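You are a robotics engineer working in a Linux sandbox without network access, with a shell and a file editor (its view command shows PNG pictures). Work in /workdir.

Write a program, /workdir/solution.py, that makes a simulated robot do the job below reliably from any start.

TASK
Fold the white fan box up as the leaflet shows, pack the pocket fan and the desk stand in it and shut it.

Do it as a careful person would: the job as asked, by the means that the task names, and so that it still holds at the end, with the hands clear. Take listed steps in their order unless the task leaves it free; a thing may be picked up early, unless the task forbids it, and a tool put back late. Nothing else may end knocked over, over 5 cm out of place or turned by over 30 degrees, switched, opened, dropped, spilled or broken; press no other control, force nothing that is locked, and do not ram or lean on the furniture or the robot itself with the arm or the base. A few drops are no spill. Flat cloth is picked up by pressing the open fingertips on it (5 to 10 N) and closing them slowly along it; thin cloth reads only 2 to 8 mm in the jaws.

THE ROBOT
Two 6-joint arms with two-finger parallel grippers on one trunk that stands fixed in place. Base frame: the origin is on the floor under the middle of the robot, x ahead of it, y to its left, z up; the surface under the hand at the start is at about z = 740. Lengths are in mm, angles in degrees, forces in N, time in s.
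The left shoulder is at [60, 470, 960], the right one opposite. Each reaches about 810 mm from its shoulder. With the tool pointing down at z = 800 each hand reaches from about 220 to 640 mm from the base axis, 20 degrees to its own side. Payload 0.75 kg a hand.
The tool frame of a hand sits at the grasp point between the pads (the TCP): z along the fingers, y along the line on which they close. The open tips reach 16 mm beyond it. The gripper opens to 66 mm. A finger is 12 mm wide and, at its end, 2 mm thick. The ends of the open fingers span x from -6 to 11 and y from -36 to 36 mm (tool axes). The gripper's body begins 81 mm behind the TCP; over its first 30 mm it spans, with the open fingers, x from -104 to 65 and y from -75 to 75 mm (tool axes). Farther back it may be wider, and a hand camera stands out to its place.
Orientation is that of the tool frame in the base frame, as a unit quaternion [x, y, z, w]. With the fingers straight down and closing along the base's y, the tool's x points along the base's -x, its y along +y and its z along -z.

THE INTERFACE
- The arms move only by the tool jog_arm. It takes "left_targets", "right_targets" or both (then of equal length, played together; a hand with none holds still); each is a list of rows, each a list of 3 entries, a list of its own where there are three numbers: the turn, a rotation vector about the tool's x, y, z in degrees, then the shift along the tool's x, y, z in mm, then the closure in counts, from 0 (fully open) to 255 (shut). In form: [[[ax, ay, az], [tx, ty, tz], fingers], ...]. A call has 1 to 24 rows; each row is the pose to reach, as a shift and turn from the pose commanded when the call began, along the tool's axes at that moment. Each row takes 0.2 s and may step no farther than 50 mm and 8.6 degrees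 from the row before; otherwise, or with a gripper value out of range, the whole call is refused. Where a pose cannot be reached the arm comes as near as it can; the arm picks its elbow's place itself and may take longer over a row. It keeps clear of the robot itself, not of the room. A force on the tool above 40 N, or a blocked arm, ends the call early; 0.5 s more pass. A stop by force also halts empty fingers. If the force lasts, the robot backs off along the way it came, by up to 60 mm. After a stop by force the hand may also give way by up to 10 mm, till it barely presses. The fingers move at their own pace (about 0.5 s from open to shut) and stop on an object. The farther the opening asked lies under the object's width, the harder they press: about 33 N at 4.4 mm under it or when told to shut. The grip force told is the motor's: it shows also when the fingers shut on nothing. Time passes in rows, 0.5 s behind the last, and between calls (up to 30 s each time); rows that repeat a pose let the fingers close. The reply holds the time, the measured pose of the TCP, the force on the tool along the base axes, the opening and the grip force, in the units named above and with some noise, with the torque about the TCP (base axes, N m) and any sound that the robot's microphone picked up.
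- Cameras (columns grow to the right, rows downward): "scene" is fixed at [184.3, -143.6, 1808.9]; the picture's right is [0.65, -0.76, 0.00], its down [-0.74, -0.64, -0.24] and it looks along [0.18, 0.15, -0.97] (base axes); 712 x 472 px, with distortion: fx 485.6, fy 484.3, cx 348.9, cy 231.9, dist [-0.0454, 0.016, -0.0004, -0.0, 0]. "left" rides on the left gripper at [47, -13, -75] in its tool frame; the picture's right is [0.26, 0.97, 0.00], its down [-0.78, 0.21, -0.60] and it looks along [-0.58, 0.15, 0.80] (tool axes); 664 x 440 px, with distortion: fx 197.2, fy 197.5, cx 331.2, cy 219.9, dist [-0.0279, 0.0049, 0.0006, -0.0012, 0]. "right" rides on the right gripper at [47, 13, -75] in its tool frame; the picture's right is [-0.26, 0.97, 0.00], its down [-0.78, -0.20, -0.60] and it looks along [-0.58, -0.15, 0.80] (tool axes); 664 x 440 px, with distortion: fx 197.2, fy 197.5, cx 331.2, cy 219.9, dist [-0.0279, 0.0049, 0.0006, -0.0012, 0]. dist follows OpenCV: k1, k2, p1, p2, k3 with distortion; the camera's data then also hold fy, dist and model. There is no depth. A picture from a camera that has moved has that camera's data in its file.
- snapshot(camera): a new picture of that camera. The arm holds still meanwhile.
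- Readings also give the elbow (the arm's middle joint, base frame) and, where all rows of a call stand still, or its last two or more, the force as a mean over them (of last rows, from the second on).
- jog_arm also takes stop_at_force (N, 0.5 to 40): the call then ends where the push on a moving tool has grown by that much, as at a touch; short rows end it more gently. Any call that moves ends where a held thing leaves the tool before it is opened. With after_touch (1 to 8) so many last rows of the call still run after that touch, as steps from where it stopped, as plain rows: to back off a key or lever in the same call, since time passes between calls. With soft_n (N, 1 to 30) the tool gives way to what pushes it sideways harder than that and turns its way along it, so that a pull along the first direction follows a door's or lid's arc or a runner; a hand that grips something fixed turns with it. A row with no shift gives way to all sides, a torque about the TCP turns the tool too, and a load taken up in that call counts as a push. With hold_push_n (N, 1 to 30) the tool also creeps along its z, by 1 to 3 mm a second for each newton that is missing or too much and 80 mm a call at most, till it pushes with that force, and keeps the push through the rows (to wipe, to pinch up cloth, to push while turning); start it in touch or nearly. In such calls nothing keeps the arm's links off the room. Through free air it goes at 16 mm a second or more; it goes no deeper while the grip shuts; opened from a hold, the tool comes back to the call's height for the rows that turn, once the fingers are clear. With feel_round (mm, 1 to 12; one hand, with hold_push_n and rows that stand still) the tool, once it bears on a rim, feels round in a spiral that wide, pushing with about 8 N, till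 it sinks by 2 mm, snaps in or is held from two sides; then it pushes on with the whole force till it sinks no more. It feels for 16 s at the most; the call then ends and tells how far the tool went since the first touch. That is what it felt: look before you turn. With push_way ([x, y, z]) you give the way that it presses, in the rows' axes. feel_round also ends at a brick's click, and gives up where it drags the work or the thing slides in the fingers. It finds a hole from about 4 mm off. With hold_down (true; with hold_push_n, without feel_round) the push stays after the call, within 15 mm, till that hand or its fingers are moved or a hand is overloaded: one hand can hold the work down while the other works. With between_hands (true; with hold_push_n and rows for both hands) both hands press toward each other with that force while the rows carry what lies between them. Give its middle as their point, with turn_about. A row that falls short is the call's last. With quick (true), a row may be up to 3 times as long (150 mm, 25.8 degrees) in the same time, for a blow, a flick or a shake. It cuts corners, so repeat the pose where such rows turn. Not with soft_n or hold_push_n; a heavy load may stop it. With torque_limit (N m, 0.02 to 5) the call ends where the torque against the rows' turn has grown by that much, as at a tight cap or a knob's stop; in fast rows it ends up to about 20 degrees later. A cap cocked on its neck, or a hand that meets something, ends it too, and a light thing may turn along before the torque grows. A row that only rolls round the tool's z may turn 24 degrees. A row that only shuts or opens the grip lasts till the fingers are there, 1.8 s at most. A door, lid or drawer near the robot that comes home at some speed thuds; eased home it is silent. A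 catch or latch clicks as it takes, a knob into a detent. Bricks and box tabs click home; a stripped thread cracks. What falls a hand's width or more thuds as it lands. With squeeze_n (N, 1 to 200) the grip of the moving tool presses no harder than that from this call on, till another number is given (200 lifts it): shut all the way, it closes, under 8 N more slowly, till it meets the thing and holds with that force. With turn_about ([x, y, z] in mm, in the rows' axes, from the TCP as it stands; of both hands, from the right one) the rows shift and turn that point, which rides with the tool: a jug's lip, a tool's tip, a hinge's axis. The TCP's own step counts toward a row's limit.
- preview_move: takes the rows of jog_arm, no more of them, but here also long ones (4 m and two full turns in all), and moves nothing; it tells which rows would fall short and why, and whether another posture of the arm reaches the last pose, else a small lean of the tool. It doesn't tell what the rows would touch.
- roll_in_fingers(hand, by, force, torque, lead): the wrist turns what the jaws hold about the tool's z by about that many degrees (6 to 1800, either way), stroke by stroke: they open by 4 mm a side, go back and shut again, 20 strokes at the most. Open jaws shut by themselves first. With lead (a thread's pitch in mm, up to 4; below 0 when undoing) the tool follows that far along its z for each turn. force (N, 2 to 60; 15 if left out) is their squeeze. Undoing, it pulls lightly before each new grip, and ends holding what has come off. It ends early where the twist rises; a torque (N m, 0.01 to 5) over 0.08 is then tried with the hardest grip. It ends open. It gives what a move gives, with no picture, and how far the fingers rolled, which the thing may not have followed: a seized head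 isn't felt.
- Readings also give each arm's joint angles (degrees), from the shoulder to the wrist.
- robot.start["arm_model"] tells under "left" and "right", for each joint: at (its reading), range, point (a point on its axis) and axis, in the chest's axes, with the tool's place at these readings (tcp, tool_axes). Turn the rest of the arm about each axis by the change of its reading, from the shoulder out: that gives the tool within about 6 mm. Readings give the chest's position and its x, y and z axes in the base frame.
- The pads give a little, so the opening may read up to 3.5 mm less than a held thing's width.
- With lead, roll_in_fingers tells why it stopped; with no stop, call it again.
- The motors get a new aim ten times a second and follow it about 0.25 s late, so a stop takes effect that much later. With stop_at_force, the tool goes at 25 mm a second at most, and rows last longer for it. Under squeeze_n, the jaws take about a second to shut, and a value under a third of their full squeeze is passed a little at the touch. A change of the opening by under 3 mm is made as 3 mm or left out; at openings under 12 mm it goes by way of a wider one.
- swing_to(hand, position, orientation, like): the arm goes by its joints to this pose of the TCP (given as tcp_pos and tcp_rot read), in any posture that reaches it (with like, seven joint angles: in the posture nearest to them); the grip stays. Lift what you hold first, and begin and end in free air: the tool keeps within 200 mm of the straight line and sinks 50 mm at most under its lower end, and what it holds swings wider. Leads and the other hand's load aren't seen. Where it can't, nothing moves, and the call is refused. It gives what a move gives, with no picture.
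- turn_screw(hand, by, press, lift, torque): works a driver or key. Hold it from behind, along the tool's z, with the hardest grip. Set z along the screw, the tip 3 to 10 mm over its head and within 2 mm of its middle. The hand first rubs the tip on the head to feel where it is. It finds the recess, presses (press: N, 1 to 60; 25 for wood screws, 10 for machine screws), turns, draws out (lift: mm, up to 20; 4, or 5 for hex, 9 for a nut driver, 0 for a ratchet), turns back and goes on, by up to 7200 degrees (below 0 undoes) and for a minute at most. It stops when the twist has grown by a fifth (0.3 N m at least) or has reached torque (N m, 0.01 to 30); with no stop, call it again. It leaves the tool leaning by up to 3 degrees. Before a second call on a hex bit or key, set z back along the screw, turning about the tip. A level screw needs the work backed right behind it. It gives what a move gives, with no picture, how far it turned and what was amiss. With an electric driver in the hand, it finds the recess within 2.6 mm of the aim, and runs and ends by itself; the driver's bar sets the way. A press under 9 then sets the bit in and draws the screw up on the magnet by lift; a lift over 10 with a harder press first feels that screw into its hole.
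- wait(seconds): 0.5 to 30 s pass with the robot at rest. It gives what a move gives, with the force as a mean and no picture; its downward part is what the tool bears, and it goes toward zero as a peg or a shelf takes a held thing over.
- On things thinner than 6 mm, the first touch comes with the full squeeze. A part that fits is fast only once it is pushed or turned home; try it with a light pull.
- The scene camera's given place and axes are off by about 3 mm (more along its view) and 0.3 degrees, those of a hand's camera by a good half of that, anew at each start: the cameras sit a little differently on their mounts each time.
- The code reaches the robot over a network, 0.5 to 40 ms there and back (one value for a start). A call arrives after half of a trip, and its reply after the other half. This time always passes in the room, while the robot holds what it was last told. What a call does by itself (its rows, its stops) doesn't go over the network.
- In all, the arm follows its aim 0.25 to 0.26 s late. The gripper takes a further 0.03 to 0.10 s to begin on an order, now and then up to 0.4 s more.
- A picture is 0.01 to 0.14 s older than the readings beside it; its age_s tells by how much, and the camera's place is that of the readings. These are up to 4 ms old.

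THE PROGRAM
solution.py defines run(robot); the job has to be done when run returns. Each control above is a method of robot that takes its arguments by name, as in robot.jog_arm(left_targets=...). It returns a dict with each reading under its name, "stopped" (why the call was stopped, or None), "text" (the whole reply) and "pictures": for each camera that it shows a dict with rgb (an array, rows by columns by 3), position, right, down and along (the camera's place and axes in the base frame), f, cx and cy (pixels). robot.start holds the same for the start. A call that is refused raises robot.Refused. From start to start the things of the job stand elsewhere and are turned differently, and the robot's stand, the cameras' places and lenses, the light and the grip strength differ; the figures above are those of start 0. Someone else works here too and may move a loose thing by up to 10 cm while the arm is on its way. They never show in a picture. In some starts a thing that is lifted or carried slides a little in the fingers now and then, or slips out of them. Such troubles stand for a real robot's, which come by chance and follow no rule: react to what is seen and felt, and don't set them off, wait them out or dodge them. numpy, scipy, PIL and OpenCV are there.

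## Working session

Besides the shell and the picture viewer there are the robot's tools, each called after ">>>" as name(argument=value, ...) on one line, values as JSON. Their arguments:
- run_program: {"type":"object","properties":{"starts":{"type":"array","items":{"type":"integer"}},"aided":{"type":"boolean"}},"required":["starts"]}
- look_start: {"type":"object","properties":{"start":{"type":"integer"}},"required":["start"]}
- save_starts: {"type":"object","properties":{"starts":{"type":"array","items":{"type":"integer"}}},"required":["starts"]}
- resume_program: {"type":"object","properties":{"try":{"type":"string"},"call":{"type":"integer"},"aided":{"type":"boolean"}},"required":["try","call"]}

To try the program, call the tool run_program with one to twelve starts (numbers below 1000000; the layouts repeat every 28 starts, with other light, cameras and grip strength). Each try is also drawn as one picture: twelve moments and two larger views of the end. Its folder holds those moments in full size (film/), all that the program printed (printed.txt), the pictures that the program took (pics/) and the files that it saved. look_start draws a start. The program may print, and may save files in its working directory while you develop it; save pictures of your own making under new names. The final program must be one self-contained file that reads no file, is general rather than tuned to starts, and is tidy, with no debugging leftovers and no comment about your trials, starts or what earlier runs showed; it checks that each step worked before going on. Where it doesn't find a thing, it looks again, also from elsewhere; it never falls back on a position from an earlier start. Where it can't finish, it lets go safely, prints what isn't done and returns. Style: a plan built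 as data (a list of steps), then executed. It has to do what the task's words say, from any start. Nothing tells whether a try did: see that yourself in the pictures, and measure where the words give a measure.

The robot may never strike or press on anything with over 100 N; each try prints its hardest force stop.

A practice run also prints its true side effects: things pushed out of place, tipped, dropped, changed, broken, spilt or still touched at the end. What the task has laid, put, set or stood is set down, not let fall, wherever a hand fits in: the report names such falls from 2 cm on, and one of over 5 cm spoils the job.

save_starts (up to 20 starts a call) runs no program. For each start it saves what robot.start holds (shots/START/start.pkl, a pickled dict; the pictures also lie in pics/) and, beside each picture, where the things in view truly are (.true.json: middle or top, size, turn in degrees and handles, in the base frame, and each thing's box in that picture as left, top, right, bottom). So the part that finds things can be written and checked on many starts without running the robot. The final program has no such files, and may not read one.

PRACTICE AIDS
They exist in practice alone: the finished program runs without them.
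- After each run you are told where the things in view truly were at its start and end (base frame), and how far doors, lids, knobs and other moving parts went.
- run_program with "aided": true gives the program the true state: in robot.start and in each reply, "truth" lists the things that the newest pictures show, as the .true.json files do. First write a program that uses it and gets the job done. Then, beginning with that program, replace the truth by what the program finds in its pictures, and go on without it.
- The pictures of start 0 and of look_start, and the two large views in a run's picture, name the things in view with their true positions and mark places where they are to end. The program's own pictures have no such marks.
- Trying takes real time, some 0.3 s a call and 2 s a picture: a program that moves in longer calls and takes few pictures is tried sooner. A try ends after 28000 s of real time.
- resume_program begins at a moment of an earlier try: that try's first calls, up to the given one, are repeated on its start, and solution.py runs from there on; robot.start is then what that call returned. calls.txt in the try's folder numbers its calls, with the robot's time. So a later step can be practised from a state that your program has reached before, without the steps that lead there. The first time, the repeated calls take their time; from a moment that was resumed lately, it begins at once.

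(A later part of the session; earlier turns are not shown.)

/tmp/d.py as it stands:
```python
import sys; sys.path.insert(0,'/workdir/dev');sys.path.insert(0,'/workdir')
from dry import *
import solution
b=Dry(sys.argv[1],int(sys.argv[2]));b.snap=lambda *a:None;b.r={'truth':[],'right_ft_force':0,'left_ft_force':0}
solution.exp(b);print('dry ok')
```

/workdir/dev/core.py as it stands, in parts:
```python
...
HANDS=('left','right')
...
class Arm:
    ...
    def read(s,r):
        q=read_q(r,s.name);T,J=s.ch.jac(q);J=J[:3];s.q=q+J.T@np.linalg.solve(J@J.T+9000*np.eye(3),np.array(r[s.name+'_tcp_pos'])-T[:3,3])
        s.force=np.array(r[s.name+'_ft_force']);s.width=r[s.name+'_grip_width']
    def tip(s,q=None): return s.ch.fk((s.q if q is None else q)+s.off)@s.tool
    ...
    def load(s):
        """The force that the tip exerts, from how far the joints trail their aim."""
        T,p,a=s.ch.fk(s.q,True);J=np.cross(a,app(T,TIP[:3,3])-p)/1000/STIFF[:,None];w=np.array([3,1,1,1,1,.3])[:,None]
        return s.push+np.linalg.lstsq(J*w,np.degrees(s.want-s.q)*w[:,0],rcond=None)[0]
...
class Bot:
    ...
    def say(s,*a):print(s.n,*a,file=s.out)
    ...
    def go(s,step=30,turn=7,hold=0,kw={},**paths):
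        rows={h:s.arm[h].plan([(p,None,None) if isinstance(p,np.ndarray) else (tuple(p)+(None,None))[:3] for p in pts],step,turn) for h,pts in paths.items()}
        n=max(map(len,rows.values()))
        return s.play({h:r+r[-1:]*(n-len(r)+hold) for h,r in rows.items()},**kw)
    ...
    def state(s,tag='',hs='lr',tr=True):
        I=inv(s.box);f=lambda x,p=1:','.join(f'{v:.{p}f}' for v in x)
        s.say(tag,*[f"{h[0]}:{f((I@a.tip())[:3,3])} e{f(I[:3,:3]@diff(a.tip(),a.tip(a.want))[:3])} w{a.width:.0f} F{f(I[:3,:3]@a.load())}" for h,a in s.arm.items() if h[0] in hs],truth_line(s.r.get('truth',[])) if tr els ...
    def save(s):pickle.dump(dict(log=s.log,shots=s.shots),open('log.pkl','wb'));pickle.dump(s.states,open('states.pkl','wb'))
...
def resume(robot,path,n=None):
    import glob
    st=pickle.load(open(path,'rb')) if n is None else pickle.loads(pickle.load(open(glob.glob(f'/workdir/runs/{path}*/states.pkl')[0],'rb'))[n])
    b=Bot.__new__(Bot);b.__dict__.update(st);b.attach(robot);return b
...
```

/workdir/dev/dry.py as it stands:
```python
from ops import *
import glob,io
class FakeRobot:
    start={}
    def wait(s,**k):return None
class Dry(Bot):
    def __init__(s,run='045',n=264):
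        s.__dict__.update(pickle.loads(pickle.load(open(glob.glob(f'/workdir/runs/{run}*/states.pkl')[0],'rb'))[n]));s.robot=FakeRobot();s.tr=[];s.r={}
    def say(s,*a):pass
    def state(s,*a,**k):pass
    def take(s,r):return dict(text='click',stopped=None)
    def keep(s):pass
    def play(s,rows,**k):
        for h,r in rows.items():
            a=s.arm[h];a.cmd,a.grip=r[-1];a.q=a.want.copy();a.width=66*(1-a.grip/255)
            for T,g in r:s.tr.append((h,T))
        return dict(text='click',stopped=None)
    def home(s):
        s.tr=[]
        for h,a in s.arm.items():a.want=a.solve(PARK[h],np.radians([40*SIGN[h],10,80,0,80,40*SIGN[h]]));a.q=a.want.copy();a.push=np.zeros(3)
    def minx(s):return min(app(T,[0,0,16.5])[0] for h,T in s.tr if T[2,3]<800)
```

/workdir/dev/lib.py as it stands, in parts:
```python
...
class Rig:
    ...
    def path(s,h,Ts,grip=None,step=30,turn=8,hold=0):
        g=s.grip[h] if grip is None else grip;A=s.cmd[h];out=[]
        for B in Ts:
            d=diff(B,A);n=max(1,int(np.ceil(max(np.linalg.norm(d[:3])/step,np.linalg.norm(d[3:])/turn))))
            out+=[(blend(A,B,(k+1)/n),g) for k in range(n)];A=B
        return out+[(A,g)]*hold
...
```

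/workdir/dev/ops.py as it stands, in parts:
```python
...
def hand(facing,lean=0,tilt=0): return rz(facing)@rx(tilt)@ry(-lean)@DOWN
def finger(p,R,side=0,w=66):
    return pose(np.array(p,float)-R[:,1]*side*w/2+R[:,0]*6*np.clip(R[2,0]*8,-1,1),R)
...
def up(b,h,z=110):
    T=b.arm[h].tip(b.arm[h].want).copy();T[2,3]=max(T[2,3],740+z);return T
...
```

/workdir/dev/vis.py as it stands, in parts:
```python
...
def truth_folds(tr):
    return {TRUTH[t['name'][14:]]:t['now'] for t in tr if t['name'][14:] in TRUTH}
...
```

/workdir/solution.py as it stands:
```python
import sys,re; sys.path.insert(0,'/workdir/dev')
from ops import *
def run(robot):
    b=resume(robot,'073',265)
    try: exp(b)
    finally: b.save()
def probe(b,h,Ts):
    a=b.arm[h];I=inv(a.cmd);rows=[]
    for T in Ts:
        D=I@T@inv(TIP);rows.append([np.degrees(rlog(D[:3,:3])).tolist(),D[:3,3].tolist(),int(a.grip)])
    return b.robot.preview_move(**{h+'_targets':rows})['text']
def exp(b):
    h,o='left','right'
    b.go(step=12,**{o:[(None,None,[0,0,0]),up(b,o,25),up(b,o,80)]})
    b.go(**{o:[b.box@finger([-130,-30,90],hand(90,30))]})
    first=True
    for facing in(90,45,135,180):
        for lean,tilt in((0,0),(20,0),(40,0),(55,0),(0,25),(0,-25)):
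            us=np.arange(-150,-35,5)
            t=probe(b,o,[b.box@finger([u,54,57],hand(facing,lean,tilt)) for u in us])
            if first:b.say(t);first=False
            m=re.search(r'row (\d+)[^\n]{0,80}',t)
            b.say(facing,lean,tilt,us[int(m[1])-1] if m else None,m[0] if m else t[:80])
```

>>> resume_program(try="073_start21", call=265, aided=true)

```text
start 21: the program ran to its end; ended at 462 s after 26 calls; force stops 0; side effects: fan box front is still touched; fan box inner is still touched; picture: runs/076_start21/film.png
truly, at the start (base frame, mm): white fan box middle [393.0, 94.0, 741.0], turned -178.0 degrees; pocket fan middle [329.0, 394.0, 751.0], turned 43.0 degrees; white fan box inside top [393.0, 93.0, 743.0], turned -178.0 degrees; desk stand middle [471.0, -259.0, 748.0], turned -125.0 degrees; white fan box inner wall middle [388.0, 244.0, 741.0], turned to -0.0 degrees (shut 90.0, open 0.0); white fan box wall top middle [389.0, 215.0, 741.0], turned to -0.0 degrees (shut 90.0, open 0.0); white fan box front wall middle [390.0, 185.0, 741.0], turned to -0.0 degrees (shut 90.0, open 0.0); white fan box left front ear middle [543.0, 189.0, 741.0], turned to -0.0 degrees (shut 90.0, open 0.0); white fan box right back ear middle [243.0, -1.0, 741.0], turned to 0.0 degrees (shut 90.0, open 0.0); white fan box right lid wing middle [258.0, -90.0, 741.0], turned to 0.0 degrees (shut 90.0, open 0.0); white fan box back wall middle [396.0, 4.0, 741.0], turned to -0.0 degrees (shut 90.0, open 0.0); white fan box right side middle [240.0, 89.0, 741.0], turned to 0.0 degrees (shut 90.0, open 0.0); white fan box lid middle [399.0, -82.0, 741.0], turned to -0.0 degrees (shut 90.0, open 0.0); white fan box left side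 middle [546.0, 99.0, 741.0], turned to 0.0 degrees (shut 90.0, open 0.0); white fan box lid flap middle [402.0, -163.0, 741.0], turned to -0.0 degrees (shut 90.0, open 0.0); white fan box right front ear middle [237.0, 179.0, 741.0], turned to -0.0 degrees (shut 90.0, open 0.0)
truly, at the end (base frame, mm): white fan box middle [391.0, 20.0, 742.0], turned 173.0 degrees; pocket fan middle [329.0, 394.0, 751.0], turned 43.0 degrees; white fan box inside top [390.0, 18.0, 744.0], turned 173.0 degrees; desk stand middle [511.0, -281.0, 748.0], turned -124.0 degrees; white fan box inner wall middle [397.0, 77.0, 773.0], turned to 120.5 degrees (shut 90.0, open 0.0); white fan box front wall middle [398.0, 83.0, 769.0], turned to 90.5 degrees (shut 90.0, open 0.0); white fan box wall top middle [397.0, 79.0, 797.0], turned to 58.7 degrees (shut 90.0, open 0.0); white fan box right side middle [265.0, 34.0, 769.0], turned to 89.5 degrees (shut 90.0, open 0.0); white fan box right back ear middle [287.0, -32.0, 768.0], turned to 86.2 degrees (shut 90.0, open 0.0); white fan box left side middle [516.0, 5.0, 769.0], turned to 89.7 degrees (shut 90.0, open 0.0); white fan box left back ear middle [480.0, -55.0, 768.0], turned to 84.9 degrees (shut 90.0, open 0.0); white fan box back wall middle [380.0, -70.0, 742.0], turned to 0.3 degrees (shut 90.0, open 0.0); white fan box right lid wing middle [229.0, -142.0, 742.0], turned to 0.0 degrees (shut 90.0, open 0.0); white fan box lid middle [370.0, -155.0, 742.0], turned to 0.1 degrees (shut 90.0, open 0.0); white fan box left lid wing middle [511.0, -175.0, 742.0], turned to 0.0 degrees (shut 90.0, open 0.0); white fan box lid flap middle [361.0, -236.0, 741.0], turned to 0.0 degrees (shut 90.0, open 0.0)
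truly, parts that move: white fan box inner wall turns from 90 (shut) to 0 (open) degrees: -0 at the start, -0 to 120.9 on the way, 120.5 at the end; white fan box wall top turns from 90 (shut) to 0 (open) degrees: -0 at the start, -0 to 58.7 on the way, 58.7 at the end; white fan box front wall turns from 90 (shut) to 0 (open) degrees: -0 at the start, -0 to 90.5 on the way, 90.5 at the end; white fan box left front ear turns from 90 (shut) to 0 (open) degrees: -0 at the start, -0 to -0 on the way, -0 at the end; white fan box right back ear turns from 90 (shut) to 0 (open) degrees: 0 at the start, 0 to 86.2 on the way, 86.2 at the end; white fan box right lid wing turns from 90 (shut) to 0 (open) degrees: 0 at the start, 0 to 0 on the way, 0 at the end; white fan box back wall turns from 90 (shut) to 0 (open) degrees: -0 at the start, -0 to 0.3 on the way, 0.3 at the end; white fan box right side turns from 90 (shut) to 0 (open) degrees: 0 at the start, 0 to 89.5 on the way, 89.5 at the end
```

```bash
cd /workdir; dev/o
```

```text
runs/076_start21
267 right hand would fall short: row 13, 14, 15, 16, 17, 18, 19, 20, 21, 22, 23 (row 13: the arm would meet the other arm; short by 4.0 mm and 0.0 degrees; no clear posture reaches the last pose from here; it does with the tool turned by [30.0, -4.0, 0.0] degr
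267 90 0 0 -90 row 13, 14, 15, 16, 17, 18, 19, 20, 21, 22, 23 (row 13: the arm would meet the other a
267 90 20 0 -45 row 22, 23 (row 22: the arm would meet the other arm; short by 5.0 mm and 0.0 degrees;
267 90 40 0 None every row is in reach
267 90 55 0 None every row is in reach
267 90 0 25 -150 row 1, 2, 3, 4, 5, 6, 7, 8, 9, 10, 11, 12, 13, 14, 15, 16, 17, 18, 19, 20, 21, 22, 23
267 90 0 -25 None every row is in reach
267 45 0 0 -90 row 13, 14, 15, 16, 17, 18, 19, 20, 21, 22, 23 (row 13: the arm would meet the other a
267 45 20 0 None every row is in reach
267 45 40 0 -150 row 1, 2, 3, 4, 5, 6 (row 1: the arm would meet the robot's body; short by 10.0 mm an
267 45 55 0 -150 row 1, 2, 3, 4, 5, 6, 7, 8, 9, 10, 11, 12, 13, 14, 15 (row 1: the arm would meet the 
267 45 0 25 -115 row 8, 9, 10, 11, 12, 13, 14, 15, 16, 17, 18, 19, 20, 21, 22, 23 (row 8: the arm woul
267 45 0 -25 -150 row 1, 2, 3, 4, 5, 6, 7, 8, 9, 10, 11, 12, 13, 14, 15, 16, 17, 18, 19, 20, 21, 22, 23
267 135 0 0 -90 row 13, 14, 15, 16, 17, 18, 19, 20, 21, 22, 23 (row 13: the arm would meet the other a
267 135 20 0 -70 row 17, 18, 19, 20, 21, 22, 23 (row 17: the arm would meet the other arm; short by 4.0
267 135 40 0 -60 row 19, 20, 21, 22, 23 (row 19: the arm would meet the other arm; short by 6.0 mm and 
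267 135 55 0 -105 row 10, 11, 12, 13, 14, 15, 16, 17, 18, 19, 20, 21, 22, 23 (row 10: the arm would meet
267 135 0 25 -150 row 1, 2, 3, 4, 5, 6, 7, 8, 9, 10, 11, 12, 13, 14, 15, 16, 17, 18, 19, 20, 21, 22, 23
267 135 0 -25 None every row is in reach
267 180 0 0 -90 row 13, 14, 15, 16, 17, 18, 19, 20, 21, 22, 23 (row 13: the arm would meet the other a
267 180 20 0 -145 row 2, 3, 4, 5, 6, 7, 8, 9, 10, 11, 12, 13, 14, 15, 16, 17, 18, 19, 20, 21, 22, 23 (r
267 180 40 0 -150 row 1, 2, 3, 4, 5, 6, 7, 8, 9, 10, 11, 12, 13, 14, 15, 16, 17, 18, 19, 20, 21, 22, 23
267 180 55 0 -150 row 1, 2, 3, 4, 5, 6, 7, 8, 9, 10, 11, 12, 13, 14, 15, 16, 17, 18, 19, 20, 21, 22, 23
267 180 0 25 -150 row 1, 2, 3, 4, 5, 6, 7, 8, 9, 10, 11, 12, 13, 14, 15, 16, 17, 18, 19, 20, 21, 22, 23
267 180 0 -25 None every row is in reach
```

```bash
cd /workdir; python3 - <<'E'
s=open('solution.py').read()
i=s.index('    first=True')
s=s[:i]+'''    D=[];rng=np.random.default_rng(0);ql=b.arm[h].q
    def sweep(tag,Ts):
        t=probe(b,o,Ts);m=re.search(r'row (\\d+)[^(]*\\(([^)]*)',t);D.append((Ts,t,ql));b.say(tag,m[1] if m else None,m[2][:90] if m else '')
    for u in(-100,-85,-60,-40):
        for lean in(30,40,50):
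            sweep((u,lean),[b.box@finger([u,v,57],hand(90,lean)) for v in(0,54)]+[b.box@finger([u,54,z],hand(90,lean)) for z in range(60,160,5)])
    pickle.dump(D,open('probe.pkl','wb'))
'''
open('solution.py','w').write(s)
E

```

```text
(no output)
```

>>> resume_program(try="073_start21", call=265, aided=true)

```text
start 21: the program ran to its end; ended at 461 s after 14 calls; force stops 0; side effects: fan box front is still touched; fan box inner is still touched; picture: runs/077_start21/film.png
truly, at the start (base frame, mm): white fan box middle [393.0, 94.0, 741.0], turned -178.0 degrees; pocket fan middle [329.0, 394.0, 751.0], turned 43.0 degrees; white fan box inside top [393.0, 93.0, 743.0], turned -178.0 degrees; desk stand middle [471.0, -259.0, 748.0], turned -125.0 degrees; white fan box inner wall middle [388.0, 244.0, 741.0], turned to -0.0 degrees (shut 90.0, open 0.0); white fan box wall top middle [389.0, 215.0, 741.0], turned to -0.0 degrees (shut 90.0, open 0.0); white fan box front wall middle [390.0, 185.0, 741.0], turned to -0.0 degrees (shut 90.0, open 0.0); white fan box left front ear middle [543.0, 189.0, 741.0], turned to -0.0 degrees (shut 90.0, open 0.0); white fan box right back ear middle [243.0, -1.0, 741.0], turned to 0.0 degrees (shut 90.0, open 0.0); white fan box right lid wing middle [258.0, -90.0, 741.0], turned to 0.0 degrees (shut 90.0, open 0.0); white fan box back wall middle [396.0, 4.0, 741.0], turned to -0.0 degrees (shut 90.0, open 0.0); white fan box right side middle [240.0, 89.0, 741.0], turned to 0.0 degrees (shut 90.0, open 0.0); white fan box lid middle [399.0, -82.0, 741.0], turned to -0.0 degrees (shut 90.0, open 0.0); white fan box left side middle [546.0, 99.0, 741.0], turned to 0.0 degrees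 (shut 90.0, open 0.0); white fan box lid flap middle [402.0, -163.0, 741.0], turned to -0.0 degrees (shut 90.0, open 0.0); white fan box right front ear middle [237.0, 179.0, 741.0], turned to -0.0 degrees (shut 90.0, open 0.0)
truly, at the end (base frame, mm): white fan box middle [390.0, 20.0, 742.0], turned 173.0 degrees; pocket fan middle [329.0, 394.0, 751.0], turned 43.0 degrees; white fan box inside top [390.0, 18.0, 743.0], turned 173.0 degrees; desk stand middle [511.0, -281.0, 748.0], turned -124.0 degrees; white fan box inner wall middle [397.0, 77.0, 773.0], turned to 120.5 degrees (shut 90.0, open 0.0); white fan box front wall middle [398.0, 83.0, 769.0], turned to 90.5 degrees (shut 90.0, open 0.0); white fan box wall top middle [397.0, 79.0, 797.0], turned to 58.7 degrees (shut 90.0, open 0.0); white fan box right side middle [265.0, 34.0, 769.0], turned to 89.5 degrees (shut 90.0, open 0.0); white fan box right back ear middle [286.0, -32.0, 768.0], turned to 85.8 degrees (shut 90.0, open 0.0); white fan box left side middle [516.0, 5.0, 769.0], turned to 89.7 degrees (shut 90.0, open 0.0); white fan box left back ear middle [480.0, -55.0, 768.0], turned to 84.9 degrees (shut 90.0, open 0.0); white fan box back wall middle [380.0, -71.0, 742.0], turned to 0.3 degrees (shut 90.0, open 0.0); white fan box right lid wing middle [229.0, -142.0, 742.0], turned to 0.0 degrees (shut 90.0, open 0.0); white fan box lid middle [370.0, -155.0, 742.0], turned to 0.1 degrees (shut 90.0, open 0.0); white fan box left lid wing middle [510.0, -175.0, 742.0], turned to 0.0 degrees (shut 90.0, open 0.0); white fan box lid flap middle [361.0, -236.0, 741.0], turned to 0.0 degrees (shut 90.0, open 0.0)
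truly, parts that move: white fan box inner wall turns from 90 (shut) to 0 (open) degrees: -0 at the start, -0 to 120.9 on the way, 120.5 at the end; white fan box wall top turns from 90 (shut) to 0 (open) degrees: -0 at the start, -0 to 58.7 on the way, 58.7 at the end; white fan box front wall turns from 90 (shut) to 0 (open) degrees: -0 at the start, -0 to 90.5 on the way, 90.5 at the end; white fan box left front ear turns from 90 (shut) to 0 (open) degrees: -0 at the start, -0 to -0 on the way, -0 at the end; white fan box right back ear turns from 90 (shut) to 0 (open) degrees: 0 at the start, 0 to 86.2 on the way, 85.8 at the end; white fan box right lid wing turns from 90 (shut) to 0 (open) degrees: 0 at the start, 0 to 0 on the way, 0 at the end; white fan box back wall turns from 90 (shut) to 0 (open) degrees: -0 at the start, -0 to 0.3 on the way, 0.3 at the end; white fan box right side turns from 90 (shut) to 0 (open) degrees: 0 at the start, 0 to 89.5 on the way, 89.5 at the end
```

```bash
cd /workdir; dev/o
```

```text
runs/077_start21
267 (-100, 30) 10 row 10: the arm would meet the other arm; short by 7.0 mm and 0.0 degrees; another posture
267 (-100, 40) None 
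267 (-100, 50) None 
267 (-85, 30) 8 row 8: the arm would meet the other arm; short by 6.0 mm and 0.0 degrees; no clear posture
267 (-85, 40) 18 row 18: the arm would meet the other arm; short by 3.0 mm and 0.0 degrees; another posture
267 (-85, 50) None 
267 (-60, 30) 6 row 6: the arm would meet the other arm; short by 4.0 mm and 0.0 degrees; no clear posture
267 (-60, 40) 7 row 7: the arm would meet the other arm; short by 6.0 mm and 0.0 degrees; another posture 
267 (-60, 50) None 
267 (-40, 30) 5 row 5: the arm would meet the other arm; short by 5.0 mm and 0.0 degrees; no clear posture
267 (-40, 40) 5 row 5: the arm would meet the other arm; short by 6.0 mm and 0.0 degrees; another posture 
267 (-40, 50) None 
```

```bash
cd /workdir; cat > solution.py <<'E'
import sys; sys.path.insert(0,'/workdir/dev')
from ops import *
def run(robot):
    b=resume(robot,'073',265)
    try: exp(b)
    finally: b.save()
def exp(b):
    h,o='left','right';u=-60
    v=(inv(b.box)@b.arm[h].tip())[1,3]-3.5-4.5
    P=lambda z,v=v:b.box@finger([u,v,z],hand(90,18,-20))
    b.go(step=12,**{o:[(None,None,[0,0,0]),up(b,o,25),up(b,o,75)]})
    b.go(**{o:[(P(78,-10),0),P(74)]});b.go(step=6,**{o:[P(66),P(57)]});b.state('rim')
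    for f in(10,15,20,25,30,34):
        r=b.go(hold=3,**{o:[(None,None,[0,0,-f])],h:[(None,None,[0,0,-min(f,15)])]});b.state(f'f{f}');b.say(truth_folds(b.r['truth']).get('rim'),b.r['right_ft_force'],b.r['left_ft_force'])
        if 'click' in r['text']:break
    b.go(**{k:[(None,None,[0,0,0])] for k in HANDS});b.go(hold=3,kw=dict(squeeze_n=200),**{h:[(None,40)]});b.go(**{k:[up(b,k)] for k in HANDS});b.state('up')
E
ulimit -v 2500000; export OMP_NUM_THREADS=1; python3 /tmp/d.py 073 265 2>&1 | tail -2
```

```text
dry ok
```

>>> resume_program(try="073_start21", call=265, aided=true)

```text
start 21: the program ran to its end; ended at 474 s after 11 calls; force stops 0; side effects: none; picture: runs/078_start21/film.png
truly, at the start (base frame, mm): white fan box middle [393.0, 94.0, 741.0], turned -178.0 degrees; pocket fan middle [329.0, 394.0, 751.0], turned 43.0 degrees; white fan box inside top [393.0, 93.0, 743.0], turned -178.0 degrees; desk stand middle [471.0, -259.0, 748.0], turned -125.0 degrees; white fan box inner wall middle [388.0, 244.0, 741.0], turned to -0.0 degrees (shut 90.0, open 0.0); white fan box wall top middle [389.0, 215.0, 741.0], turned to -0.0 degrees (shut 90.0, open 0.0); white fan box front wall middle [390.0, 185.0, 741.0], turned to -0.0 degrees (shut 90.0, open 0.0); white fan box left front ear middle [543.0, 189.0, 741.0], turned to -0.0 degrees (shut 90.0, open 0.0); white fan box right back ear middle [243.0, -1.0, 741.0], turned to 0.0 degrees (shut 90.0, open 0.0); white fan box right lid wing middle [258.0, -90.0, 741.0], turned to 0.0 degrees (shut 90.0, open 0.0); white fan box back wall middle [396.0, 4.0, 741.0], turned to -0.0 degrees (shut 90.0, open 0.0); white fan box right side middle [240.0, 89.0, 741.0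], turned to 0.0 degrees (shut 90.0, open 0.0); white fan box lid middle [399.0, -82.0, 741.0], turned to -0.0 degrees (shut 90.0, open 0.0); white fan box left side middle [546.0, 99.0, 741.0], turned to 0.0 degrees (shut 90.0, open 0.0); white fan box lid flap middle [402.0, -163.0, 741.0], turned to -0.0 degrees (shut 90.0, open 0.0); white fan box right front ear middle [237.0, 179.0, 741.0], turned to -0.0 degrees (shut 90.0, open 0.0)
truly, at the end (base frame, mm): white fan box middle [390.0, 21.0, 742.0], turned 174.0 degrees; pocket fan middle [329.0, 394.0, 751.0], turned 43.0 degrees; white fan box inside top [390.0, 20.0, 743.0], turned 174.0 degrees; desk stand middle [511.0, -281.0, 748.0], turned -124.0 degrees; white fan box wall top middle [397.0, 82.0, 795.0], turned to 78.5 degrees (shut 90.0, open 0.0); white fan box inner wall middle [397.0, 78.0, 770.0], turned to 100.6 degrees (shut 90.0, open 0.0); white fan box front wall middle [398.0, 85.0, 768.0], turned to 89.6 degrees (shut 90.0, open 0.0); white fan box right front ear middle [300.0, 93.0, 768.0], turned to 89.6 degrees (shut 90.0, open 0.0); white fan box right side middle [264.0, 36.0, 768.0], turned to 89.5 degrees (shut 90.0, open 0.0); white fan box left side middle [516.0, 7.0, 768.0], turned to 89.8 degrees (shut 90.0, open 0.0); white fan box left back ear middle [480.0, -52.0, 768.0], turned to 84.9 degrees (shut 90.0, open 0.0); white fan box back wall middle [380.0, -69.0, 742.0], turned to -0.0 degrees (shut 90.0, open 0.0); white fan box lid middle [370.0, -154.0, 742.0], turned to 0.0 degrees (shut 90.0, open 0.0); white fan box right lid wing middle [230.0, -141.0, 742.0], turned to 0.1 degrees (shut 90.0, open 0.0); white fan box left lid wing middle [511.0, -173.0, 742.0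], turned to 0.0 degrees (shut 90.0, open 0.0); leaflet middle [737.0, 29.0, 873.0], turned -90.0 degrees
truly, parts that move: white fan box inner wall turns from 90 (shut) to 0 (open) degrees: -0 at the start, -0 to 120.9 on the way, 100.6 at the end; white fan box wall top turns from 90 (shut) to 0 (open) degrees: -0 at the start, -0 to 80.1 on the way, 78.5 at the end; white fan box front wall turns from 90 (shut) to 0 (open) degrees: -0 at the start, -0 to 90.5 on the way, 89.6 at the end; white fan box left front ear turns from 90 (shut) to 0 (open) degrees: -0 at the start, -0 to -0 on the way, -0 at the end; white fan box right back ear turns from 90 (shut) to 0 (open) degrees: 0 at the start, 0 to 86.2 on the way, 85.8 at the end; white fan box right lid wing turns from 90 (shut) to 0 (open) degrees: 0 at the start, 0 to 0.1 on the way, 0.1 at the end; white fan box back wall turns from 90 (shut) to 0 (open) degrees: -0 at the start, -0 to 0.3 on the way, -0 at the end; white fan box right side turns from 90 (shut) to 0 (open) degrees: 0 at the start, 0 to 89.5 on the way, 89.5 at the end
```

```bash
cd /workdir; dev/o
```

```text
runs/078_start21
268 rim l:40.8,68.7,15.9 e1.7,1.4,1.2 w9 F-0.2,-0.9,-1.0 r:-59.0,66.0,59.5 e1.6,1.0,0.8 w0 F-1.1,-2.4,0.3 | 391,20,742 y-7 front=90 inner=120 Fbe=85 Fs=90 Nbe=86 Ns=90 rim=59
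269 f10 l:39.8,69.8,14.5 e0.7,2.6,-0.2 w9 F-0.0,-1.6,-10.1 r:-59.6,66.2,58.0 e1.1,1.1,-0.7 w0 F-2.6,-5.9,-6.8 | 390,21,741 y-6
269 60.2 [-1.2, -2.6, 14.4] [7.3, -8.4, 4.5]
270 f15 l:39.8,69.8,14.4 e0.6,2.6,-0.3 w9 F-0.2,-1.5,-14.9 r:-59.6,66.2,57.9 e1.1,1.1,-0.8 w0 F-2.6,-6.3,-11.9 | 390,21,741 y-6 inner=119 rim=61
270 60.9 [2.8, 5.4, 20.7] [2.4, -4.6, 6.4]
271 f20 l:39.6,69.9,14.2 e0.5,2.7,-0.5 w9 F-0.1,-1.5,-14.9 r:-59.6,66.1,57.7 e1.1,1.0,-1.0 w0 F-2.6,-6.1,-16.7 | 390,21,741 y-6 inner=117 rim=63
271 62.8 [2.4, 4.2, 26.2] [3.8, -3.9, 4.8]
272 f25 l:39.6,70.1,13.3 e0.5,2.9,-1.4 w9 F-0.8,-1.0,-13.8 r:-59.8,65.7,57.2 e0.8,0.7,-1.5 w0 F-2.6,-6.3,-21.5 | 390,21,741 y-6 inner=110 rim=70
272 70.2 [2.1, 7.7, 30.6] [4.1, -3.3, 4.1]
273 >> heard: click, click
273 f30 l:39.8,70.1,12.4 e0.7,2.9,-2.3 w9 F-1.9,-0.2,-12.4 r:-59.3,65.0,56.3 e1.4,-0.1,-2.4 w0 F-3.2,-6.7,-25.6 | 390,21,741 y-6 inner=101 rim=80
273 79.8 [2.0, 5.7, 36.9] [2.9, -2.6, 2.8]
276 up l:40.1,70.8,107.3 e1.0,3.6,-2.7 w40 F-1.4,-0.7,2.2 r:-60.4,67.5,111.3 e0.2,2.4,1.3 w0 F-0.9,-2.5,0.9 | 390,21,742 y-6
```

```bash
cd /workdir
ls shots | wc -l; ls shots/0 shots/0/pics; python3 - <<'E'
import json,glob
for s in range(28):
    T={}
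    for f in glob.glob(f'/workdir/shots/{s}/pics/*.true.json'):
        d=json.load(open(f));d=d if isinstance(d,list) else d.get('things',d)
        for t in d:T[t['name']]=t
    if s==0:print([k for k in T if 'box' not in k],T.get('leaflet'))
    f=lambda n:('%4d,%4d,%4d'%(*T[n]['centre'][:2],(T[n]['yaw']+(180 if 'box' in n else 0)+180)%360-180) if n in T else '      -       ')
    print('%2d'%s,'box',f('white fan box'),'fan',f('pocket fan'),'stand',f('desk stand'),'leaf',f('leaflet'),T.get('leaflet',{}).get('size'),[(k,[int(x) for x in T[k]['centre']]) for k in T if 'box' not in k and k not in('pocket fan','desk stand','leaflet')])
E
```

```text
40
shots/0:
pics
start.pkl

shots/0/pics:
000_left.json
000_left.png
000_left.true.json
000_right.json
000_right.png
000_right.true.json
000_scene.json
000_scene.png
000_scene.true.json
['pocket fan', 'desk stand'] None
 0 box  358,  27, -25 fan  408, 374, -42 stand  502,-345,-103 leaf       -        None []
 1 box  415, -42,  -2 fan  498, 366, 101 stand  467,-378,   8 leaf       -        None []
 2 box  375, -26,  13 fan  323, 261,-120 stand  457,-394,  88 leaf       -        None []
 3 box  313,  -4,  -7 fan  412, 351, -97 stand  410,-344,-180 leaf  662, -98, -91 [420.0, 193.0, 265.0] []
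 4 box  406,  70,  -8 fan  342, 328, 158 stand  384,-337,  35 leaf       -        None []
 5 box  393,  70,  -8 fan  554, 352, 129 stand  405,-326, -73 leaf       -        None []
 6 box  390,  84,   4 fan  424, 479,  21 stand  328,-264,  -4 leaf       -        None []
 7 box  398,  30, -25 fan  339, 436,  62 stand  518,-313, -59 leaf       -        None []
 8 box  402, -68,   8 fan  485, 255,-135 stand  445,-427,-100 leaf       -        None []
 9 box  360, 101,  -8 fan  337, 494, -70 stand  287,-284,   5 leaf       -        None []
10 box  415, 102, -11 fan  430, 436, -28 stand  379,-247,  49 leaf       -        None []
11 box  346,  77,  21 fan  369, 431, -66 stand  326,-314, -51 leaf       -        None []
12 box  364, -69,  14 fan  417, 321,-161 stand  325,-441, 179 leaf       -        None []
13 box  311,  88,   2 fan  387, 384, 178 stand  432,-239,  55 leaf  673,   9, -89 [420.0, 193.0, 265.0] []
14 box  364, -93,  -9 fan  349, 266, -75 stand  295,-491,-172 leaf       -        None []
15 box  397, -40,  -4 fan  479, 234,-149 stand  344,-408,  71 leaf       -        None []
16 box  391,-114,   9 fan  446, 211,  -7 stand  584,-444,   8 leaf       -        None []
17 box  320,  18,  14 fan  363, 432,   5 stand  279,-333,  45 leaf       -        None []
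18 box  392,  46, -23 fan  364, 386,  12 stand  379,-304, -30 leaf       -        None []
19 box  420, -34, -14 fan  429, 339,-102 stand  354,-409, -20 leaf       -        None []
20 box  460,  93,  -2 fan  526, 389, -54 stand  445,-369, -51 leaf       -        None []
21 box  393,  94,   2 fan  329, 394,  43 stand  471,-259,-125 leaf       -        None []
22 box  445,  54, -13 fan  448, 418,  18 stand  614,-264, 168 leaf       -        None []
23 box  365,  71, -19 fan  458, 481,  44 stand  254,-334,-101 leaf       -        None []
24 box  372, 142,  -2 fan  439, 398,  20 stand  363,-226,-158 leaf       -        None []
25 box  361,  31,  29 fan  391, 262,-177 stand  436,-385,-117 leaf       -        None []
26 box  351, 115,  -8 fan  359, 373,  18 stand  255,-240, 155 leaf       -        None []
27 box  391, -27,  19 fan  373, 242,  13 stand  337,-467, 166 leaf       -        None []
```

```bash
cd /workdir; cat dev/maps.py dev/leaf.py dev/show.py; ls runs/ | head -40 | tr '\n' ' '; df -h . | tail -1; du -sh runs
```

```text
import sys; sys.path.insert(0,'/workdir/dev')
from vis import *
ims=[]
for s in range(28):
    p=pickle.load(open(f'shots/{s}/start.pkl','rb'))['pictures']['scene']
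    k=4.;x=np.arange(900,60,-k);y=np.arange(600,-600,-k);Y,X=np.meshgrid(y,x)
    px=project(p,app(inv(cam_pose(p)),np.stack([X,Y,740+0*X],-1))).astype(np.float32)
    im=cv2.remap(p['rgb'],px[...,0],px[...,1],cv2.INTER_LINEAR)
    for g in(200,400,600,800):im[int((900-g)/k),::3]=(255,0,0)
    for g in(-400,-200,0,200,400):im[::3,int((600-g)/k)]=(255,0,0)
    cv2.putText(im,str(s),(3,14),0,.5,(255,255,0),2);ims.append(im)
grid(ims,'/tmp/m.png',5)
import sys; sys.path.insert(0,'/workdir/dev')
from vis import *
import glob
best=[]
for d in sorted(glob.glob('shots/*')):
    s=pickle.load(open(d+'/start.pkl','rb'))
    print(d,list(s['pictures'].keys())); break
L=pickle.load(open('runs/003_start3/log.pkl','rb')) if glob.glob('runs/003_start3/log.pkl') else None
print(glob.glob('runs/003_start3/*'),glob.glob('runs/003_start3/pics/*'))
import sys,glob; sys.path.insert(0,'/workdir/dev')
from vis import *
def last(): return sorted(glob.glob('/workdir/runs/*_start*'),key=lambda p:__import__('os').path.getmtime(p))[-1]
if __name__=='__main__':
    d=last() if sys.argv[1]=='-' else glob.glob('/workdir/runs/'+sys.argv[1]+'*')[0]
    L=pickle.load(open(d+'/log.pkl','rb'));ims=[];ns=[int(x) for x in sys.argv[3:]]
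    S=[s for s in L['shots'] if s['n'] in ns] if ns[0]>0 else L['shots'][ns[0]:]
    for s in S:
        im=s['pic']['rgb']
        if s['cam']=='scene':
            c=project(s['pic'],app(inv(s['eye'])@s['box'],[0,-20,40]));r=s['pic']['f']*290/np.linalg.norm(s['eye'][:3,3]-s['box'][:3,3])
            im=cv2.resize(cv2.getRectSubPix(im,(int(2*r),int(1.5*r)),tuple(map(float,c))),(500,375),interpolation=cv2.INTER_CUBIC)
        else: im=cv2.resize(im[::-1,::-1],(500,331),interpolation=cv2.INTER_AREA)
        im=im.copy();cv2.putText(im,f"{s['n']} {s['cam']} {s['tag']}",(4,14),0,.5,(255,255,0));ims.append(im)
    grid(ims,'/tmp/m.png',int(sys.argv[2]))
003_start3 004_start1 004_start21 004_start6 005_start21 006_start21 007_start21 008_start21 009_start21 010_start21 011_start21 012_start21 013_start21 014_start21 015_start21 016_start21 017_start21 018_start21 019_start21 020_start21 021_start21 022_start21 023_start21 024_start21 025_start21 026_start21 027_start21 028_start21 029_start21 030_start21 031_start21 032_start21 033_start21 034_start21 035_start21 036_start21 037_start21 038_start21 039_start21 040_start21 /dev/vda        252G  2.6G   79G   4% /
944M	runs
```

```bash
cd /workdir; ulimit -v 2500000; export OMP_NUM_THREADS=1; timeout 200 python3 dev/maps.py
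```

```text
(no output)
```

View /tmp/m.png

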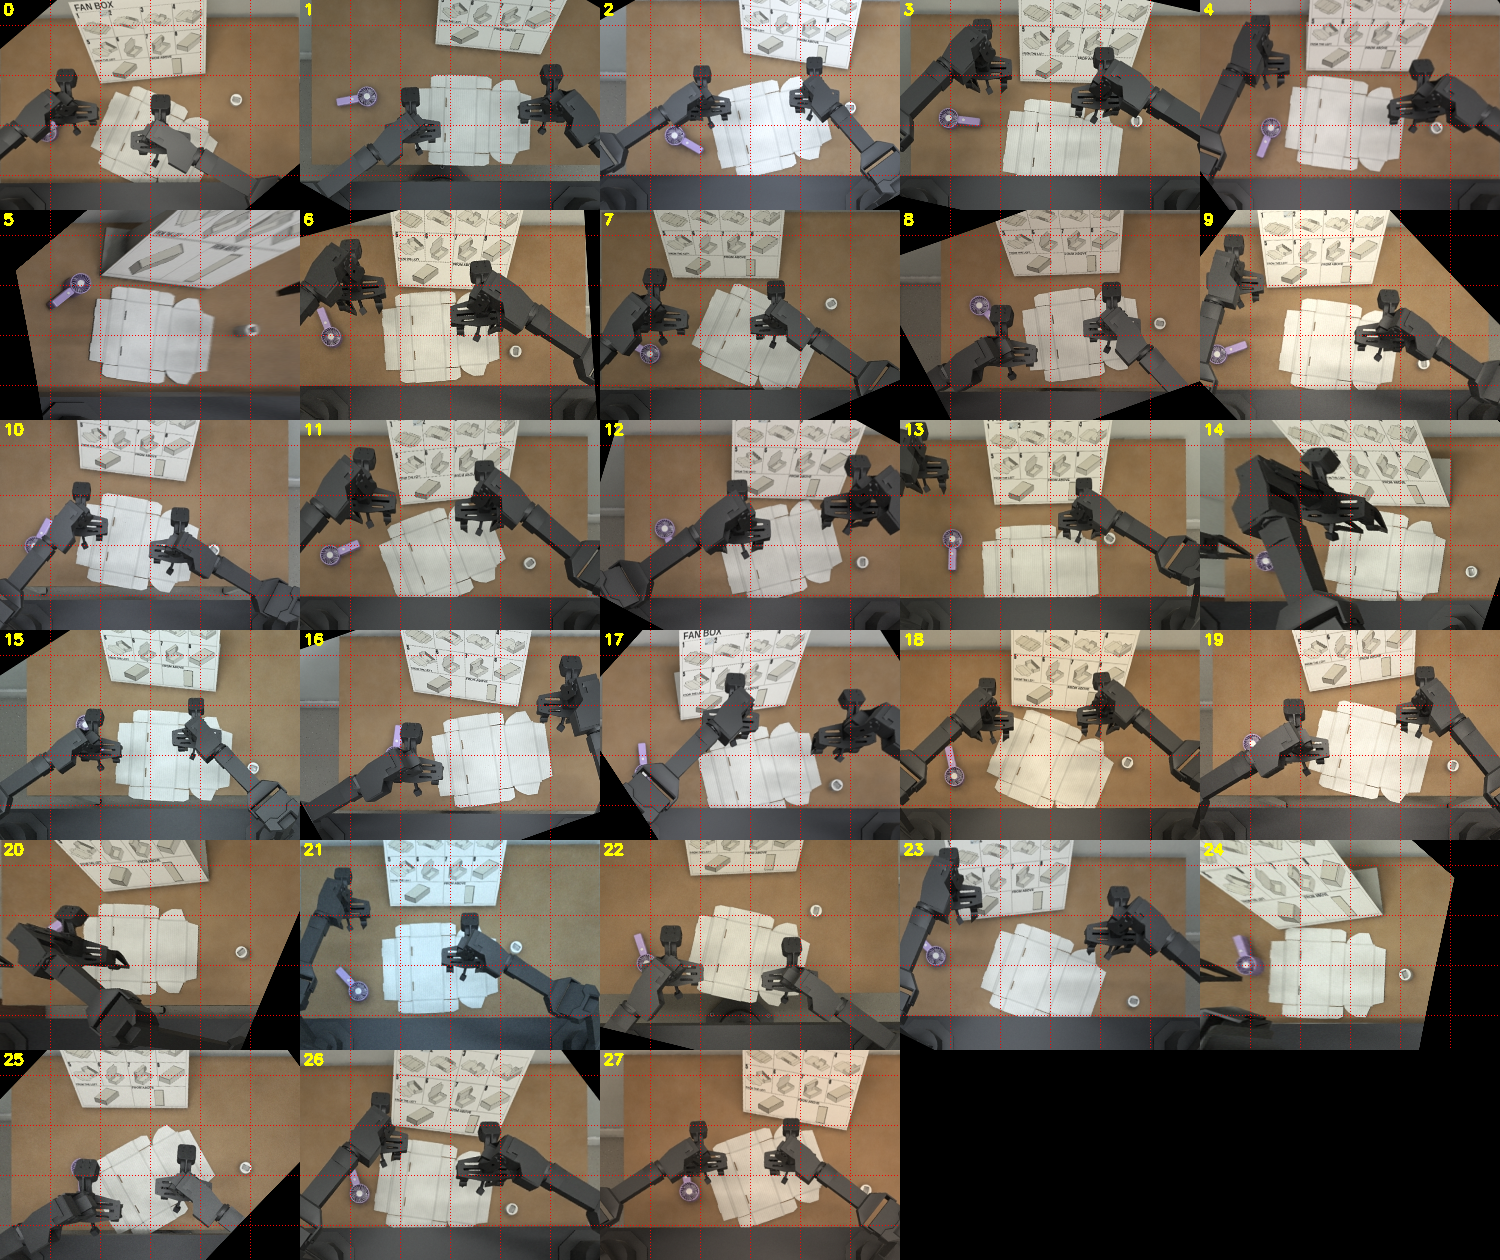

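```bash
cd /workdir; ls runs/036_start21 runs/036_start21/film | head -30; head -c 600 runs/036_start21/calls.txt; echo; for r in 034 035 036; do echo == $r; cat runs/${r}_start21/out.txt | cut -c1-190 | head -70; done
```

```text
runs/036_start21:
calls.txt
film
film.png
log.pkl
out.txt
pics
printed.txt
solution.py
states.pkl

runs/036_start21/film:
00_82s.png
01_94s.png
02_124s.png
03_144s.png
04_162s.png
05_191s.png
06_202s.png
07_227s.png
08_253s.png
09_268s.png
10_316s.png
11_322s.png
1 1.5 s swing_to
2 3.9 s swing_to
3 3.9 s snapshot
4 6.7 s jog_arm
5 6.8 s snapshot
6 8.1 s jog_arm
7 8.2 s snapshot
8 10.1 s jog_arm
9 10.2 s snapshot
10 11.9 s jog_arm
11 12.0 s snapshot
12 15.7 s jog_arm
13 15.7 s snapshot
14 17.1 s jog_arm
15 17.1 s snapshot
16 20.7 s jog_arm
17 23.5 s jog_arm
18 23.5 s snapshot
19 24.9 s jog_arm
20 24.9 s snapshot
21 26.9 s jog_arm
22 26.9 s snapshot
23 28.5 s jog_arm
24 28.6 s snapshot
25 32.2 s jog_arm
26 32.2 s snapshot
27 33.6 s jog_arm
28 33.6 s snapshot
29 37.3 s jog_arm
30 40.3 s jog_arm
31 40.3 s snapshot
32 40.4 s snapshot
33 40.5 s snapshot
34 4
== 034
100 sq6 p20 t2.5 w59.3 g8.8 [16.5 w58.5 g4.9] [16.6 w58.5 g4.8] [16.6 w58.5 g5.0] [16.6 w58.3 g5.2] set 3.2
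101 locate 1 1 [ 1.2 -1.1 -0.4] res [0.2] box [412.1  64.5] -9.0 | 412,62,742 y-9 Fbe=-41 Ns=3
114 sq9 p20 t2.5 w58.7 g9.4 [19.4 w58.0 g7.9] [19.5 w58.0 g7.8] [19.5 w58.0 g7.9] [19.6 w58.0 g7.5] set 6.6
115 locate 1 1 [ 1.5 -1.8 -0.6] res [0.5] box [413.4  62.5] -9.6 | 413,60,742 y-10 Ns=7
126 sq12 p20 t2.5 w59.3 g10.0 [23.0 w58.3 g10.4] [23.1 w58.3 g10.2] [23.1 w58.3 g9.9] [23.1 w58.1 g9.4] set 9.4
127 locate 1 1 [ 1.9 -0.9 -0.4] res [0.4] box [415.1  61.3] -10.0 | 416,59,742 y-10 Ns=9
137 sq16 p24 t2.5 w57.6 g14.8 [26.2 w56.8 g15.7] [26.2 w56.8 g15.0] [26.2 w56.8 g15.5] [26.3 w56.6 g14.7] set 12.4
138 locate 1 1 [ 0.1 -1.  -0.2] res [0.7] box [415.   60.2] -10.3 | 416,58,742 y-11 Ns=12
148 sq20 p26 t2.5 w55.9 g18.5 [28.5 w54.2 g13.1] [28.6 w54.2 g12.9] [28.7 w54.2 g12.9] [28.7 w54.2 g13.3] set 13.7
149 locate 1 1 [ 1.  -1.2 -0.1] res [0.6] box [415.8  58.8] -10.4 | 416,57,742 y-11
152 >> stopped in row 1 (left hand): the force on the tool passed its limit at 44 N (the readings are from after the stop); the commanded pose is now the measured one
159 sq9 p20 t4.5 w54.7 g1.4 [4.4 w48.5 g0.1] [4.3 w48.5 g0.0] [4.3 w48.3 g0.1] [4.3 w48.3 g0.1] set 9.6
160 locate 1 1 [ 0.4 -0.5  0.1] res [0.6] box [416.1  58.3] -10.3 | 417,56,742 y-11 Ns=10
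173 sq9 p20 t1 w59.2 g8.7 [24.5 w58.3 g6.0] [24.7 w58.3 g5.5] [24.8 w58.3 g5.4] [24.8 w58.3 g5.8] set 12.0
174 locate 1 1 [ 2.1 -0.7 -0.3] res [0.4] box [418.   57.3] -10.6 | 419,55,742 y-11 Ns=12
184 sq12 p14 t2.5 w56.4 g9.6 [28.6 w55.4 g10.0] [28.6 w55.4 g10.0] [28.7 w55.4 g10.5] [28.8 w55.4 g10.2] set 14.1
185 locate 1 1 [-0.7 -0.   0. ] res [0.3] box [417.3  57.4] -10.6 | 418,55,742 y-11 Ns=14
== 035
60 hold r:-44.6,-9.3,6.5 e0.4,2.5,0.7 w6 F-1.4,-5.4,-18.9 
63 60 l:119.3,29.7,33.1 e-2.9,-0.1,-4.3 w66 F-3.7,0.3,2.8 | 332,66,741 y-6 Fs=56
64 peak l:66.0,30.8,32.5 e6.0,1.0,5.0 w66 F-5.2,-0.2,-5.5 | 332,66,741 y-6 Fbe=-5 Ffe=-5 Fs=137
66 reached l:63.6,30.9,28.8 e3.5,1.1,1.3 w66 F-9.0,1.2,-8.8 | 332,66,741 y-6 Fbe=-19 Ffe=-19 Fs=144
67 held l:59.5,31.4,22.5 e-0.5,1.6,-5.0 w66 F-10.0,4.1,-2.7 | 332,66,741 y-6 Fbe=-64 Ffe=-63 Fs=156
68 free l:115.8,29.9,90.3 e-0.2,0.1,0.7 w66 F1.7,-1.3,-1.0 | 332,66,741 y-6 Fbe=-30 Ffe=-30 Fs=91
73 locate 2 3 [-1.6  1.1  0.9] res [1.3 1.3] box [331.2  66.3] -5.8 | 332,66,742 y-6
75 hold l:-1.3,159.8,2.7 e-1.3,0.7,-1.1 w20 F-0.8,0.6,-7.9 r:-0.4,-259.8,3.4 e-0.4,-0.7,-0.4 w20 F-0.5,-0.0,-9.6 
76 dragged l:110.6,116.0,2.8 e5.4,-0.6,-1.1 w21 F1.6,-0.1,-2.7 r:75.4,-298.5,3.5 e1.0,2.0,-0.3 w20 F8.8,-7.8,-6.4 | 414,20,742 y-9
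82 locate 3 3 [-13.3   4.3   2. ] res [1.2 2.  0.9] box [412.3  21.7] -8.7 | 413,20,742 y-9
91 held l:-147.9,45.3,17.9 e-1.3,0.3,-2.2 w52 F5.3,-1.0,-16.3 | 410,20,742 y-9 Ns=14
93 free l:-150.7,46.4,69.0 e1.5,1.4,-1.0 w66 F-1.7,-0.1,1.6 | 411,19,742 y-9
97 locate 3 3 [-0.8 -0.9 -0. ] res [3.3 2.5 0.5] box [411.3  20.9] -8.7 | 411,19,742 y-9
99 hold r:45.5,-11.1,6.5 e0.5,0.7,0.7 w5 F-0.8,-1.6,-21.2 
101 >> left hand out of reach, approached as far as the arm can: row 3 (row 3: the arm would meet the robot's body; short by 5.0 mm and 0.0 degrees)
== 036
99 hold l:0.1,161.6,2.7 e0.1,2.5,-1.2 w20 F-1.8,-1.1,-9.1 r:-2.2,-260.0,3.4 e-2.2,-0.9,-0.5 w20 F0.8,-0.3,-10.0 
100 dragged l:28.7,158.0,2.8 e6.8,3.6,-1.1 w21 F2.9,-1.7,-4.4 r:13.1,-262.2,3.3 e0.9,1.5,-0.5 w20 F9.3,-6.3,-6.1 | 430,13,742 y-10 Fbe=-30 Ffe=-30 Fs=91
106 locate 3 3 [0.7 0.3 0.1] res [3.6 2.4 0.6] box [428.9  15.1] -9.8 | 430,13,742 y-10
108 hold r:44.3,-11.9,6.4 e-0.7,-0.1,0.6 w6 F1.0,1.2,-23.2 
111 60 l:-123.6,26.5,37.4 e-1.6,-2.7,1.4 w66 F5.9,1.5,0.5 | 430,13,741 y-10 Ns=54
112 peak l:-62.9,26.2,30.2 e-2.3,-3.0,3.0 w66 F4.7,-0.9,-6.3 | 430,13,741 y-10 Nbe=-15 Nfe=-15 Ns=142
114 held l:-61.3,26.4,28.1 e-0.7,-2.8,0.9 w66 F2.0,1.7,-3.7 | 430,13,741 y-10 Nbe=-28 Nfe=-28 Ns=146
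116 held l:-61.0,26.3,27.8 e-0.5,-2.9,0.5 w66 F1.7,2.1,-3.5 | 430,13,741 y-10
117 held l:-61.0,26.3,27.8 e-0.4,-2.9,0.6 w66 F1.6,2.2,-3.5 | 430,13,741 y-10
118 held l:-61.0,26.3,27.7 e-0.4,-2.9,0.5 w66 F1.6,2.2,-3.3 | 430,13,741 y-10
119 held l:-60.8,26.2,27.7 e-0.2,-3.0,0.5 w66 F1.2,2.6,-3.0 | 430,13,741 y-10 Nbe=-29 Nfe=-29
120 free l:-113.8,29.5,87.5 e2.1,0.3,-0.7 w66 F-2.3,1.1,2.0 | 430,13,741 y-10 Nbe=-13 Nfe=-13 Ns=87
125 locate 3 3 [1.3 1.4 0.2] res [0.8 2.  2.3] box [430.4  16.3] -9.6 | 431,14,742 y-10
127 hold l:-1.9,160.5,2.3 e-1.9,1.4,-1.5 w20 F-0.2,-0.3,-9.0 r:-4.6,-262.9,3.5 e-4.6,-3.8,-0.3 w19 F5.0,4.8,-16.3 
128 dragged l:-67.8,152.6,3.2 e-3.3,3.9,-0.6 w21 F-7.9,-5.8,-14.0 r:-30.0,-271.9,3.6 e-6.2,-4.4,-0.2 w20 F-4.4,1.6,-17.6 | 390,14,742 y-6
134 locate 3 3 [ 4.7  0.8 -1.1] res [1.2 1.9 1.3] box [389.2  15.4] -5.6 | 390,14,742 y-6
136 hold r:-43.7,-12.1,6.4 e1.3,-0.3,0.6 w6 F-0.2,1.3,-23.0 
138 ear0 l:128.7,93.6,16.4 e0.2,0.7,0.7 w66 F0.5,-0.7,-0.9 | 390,14,741 y-6
140 ear l:95.5,18.0,17.4 e3.0,1.5,1.6 w34 F-0.5,-0.7,-0.0 | 391,15,741 y-6 Ffe=148 Fs=82
144 free l:77.7,89.4,86.0 e2.8,2.1,-1.8 w34 F-2.5,0.1,1.8 | 391,15,741 y-6 Ffe=86
148 hold r:46.2,-11.4,6.4 e1.2,0.4,0.6 w6 F-0.6,-0.5,-21.4 
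150 ear0 l:-126.3,104.1,13.3 e-0.3,3.3,-2.5 w55 F-2.7,0.4,2.7 | 391,16,741 y-6
152 ear l:-90.9,18.2,15.1 e1.6,1.7,-0.7 w33 F-3.0,-1.1,-0.4 | 391,16,741 y-6 Nfe=147 Ns=81
155 free l:-73.3,87.7,86.8 e1.6,0.4,-1.0 w33 F-2.4,0.7,1.4 | 391,16,741 y-6 Nfe=86
161 locate 3 3 [1.5 1.8 0. ] res [1.1 1.9 1.9] box [390.8  17.1] -5.6 | 391,15,742 y-6
163 hold l:-43.9,11.3,6.1 e1.1,-0.5,0.3 w5 F-0.5,0.4,-21.3 
165 ear0 r:128.2,-93.6,14.9 e-0.3,-0.7,-0.8 w66 F-0.0,0.4,-0.3 | 392,15,741 y-6 Fbe=-28 Fs=80
167 ear r:93.9,-17.0,17.5 e1.4,-0.4,1.7 w34 F1.0,1.0,-0.9 | 392,15,741 y-6 Fbe=147 Fs=82
171 free r:75.1,-85.6,87.5 e0.2,1.7,-0.3 w34 F-0.9,-1.8,1.4 | 392,15,741 y-6 Fbe=85
175 hold l:47.8,10.7,5.7 e2.8,-1.1,-0.1 w5 F-4.1,3.7,-18.3 
177 ear0 r:-126.0,-103.5,13.6 e-0.0,-2.8,-2.1 w56 F-0.7,-0.4,1.9 | 396,14,741 y-6 Fs=87
179 ear r:-91.4,-16.7,16.3 e1.1,-0.1,0.6 w34 F-1.8,1.5,-1.2 | 396,14,741 y-6 Nbe=151
182 free r:-75.4,-87.0,89.0 e-0.5,0.3,1.3 w34 F0.6,0.6,-1.8 | 396,14,741 y-6 Nbe=87
188 locate 3 3 [ 4.7 -1.4 -0.6] res [1.  1.5 1. ] box [395.4  15.3] -6.1 | 396,14,742 y-6
```

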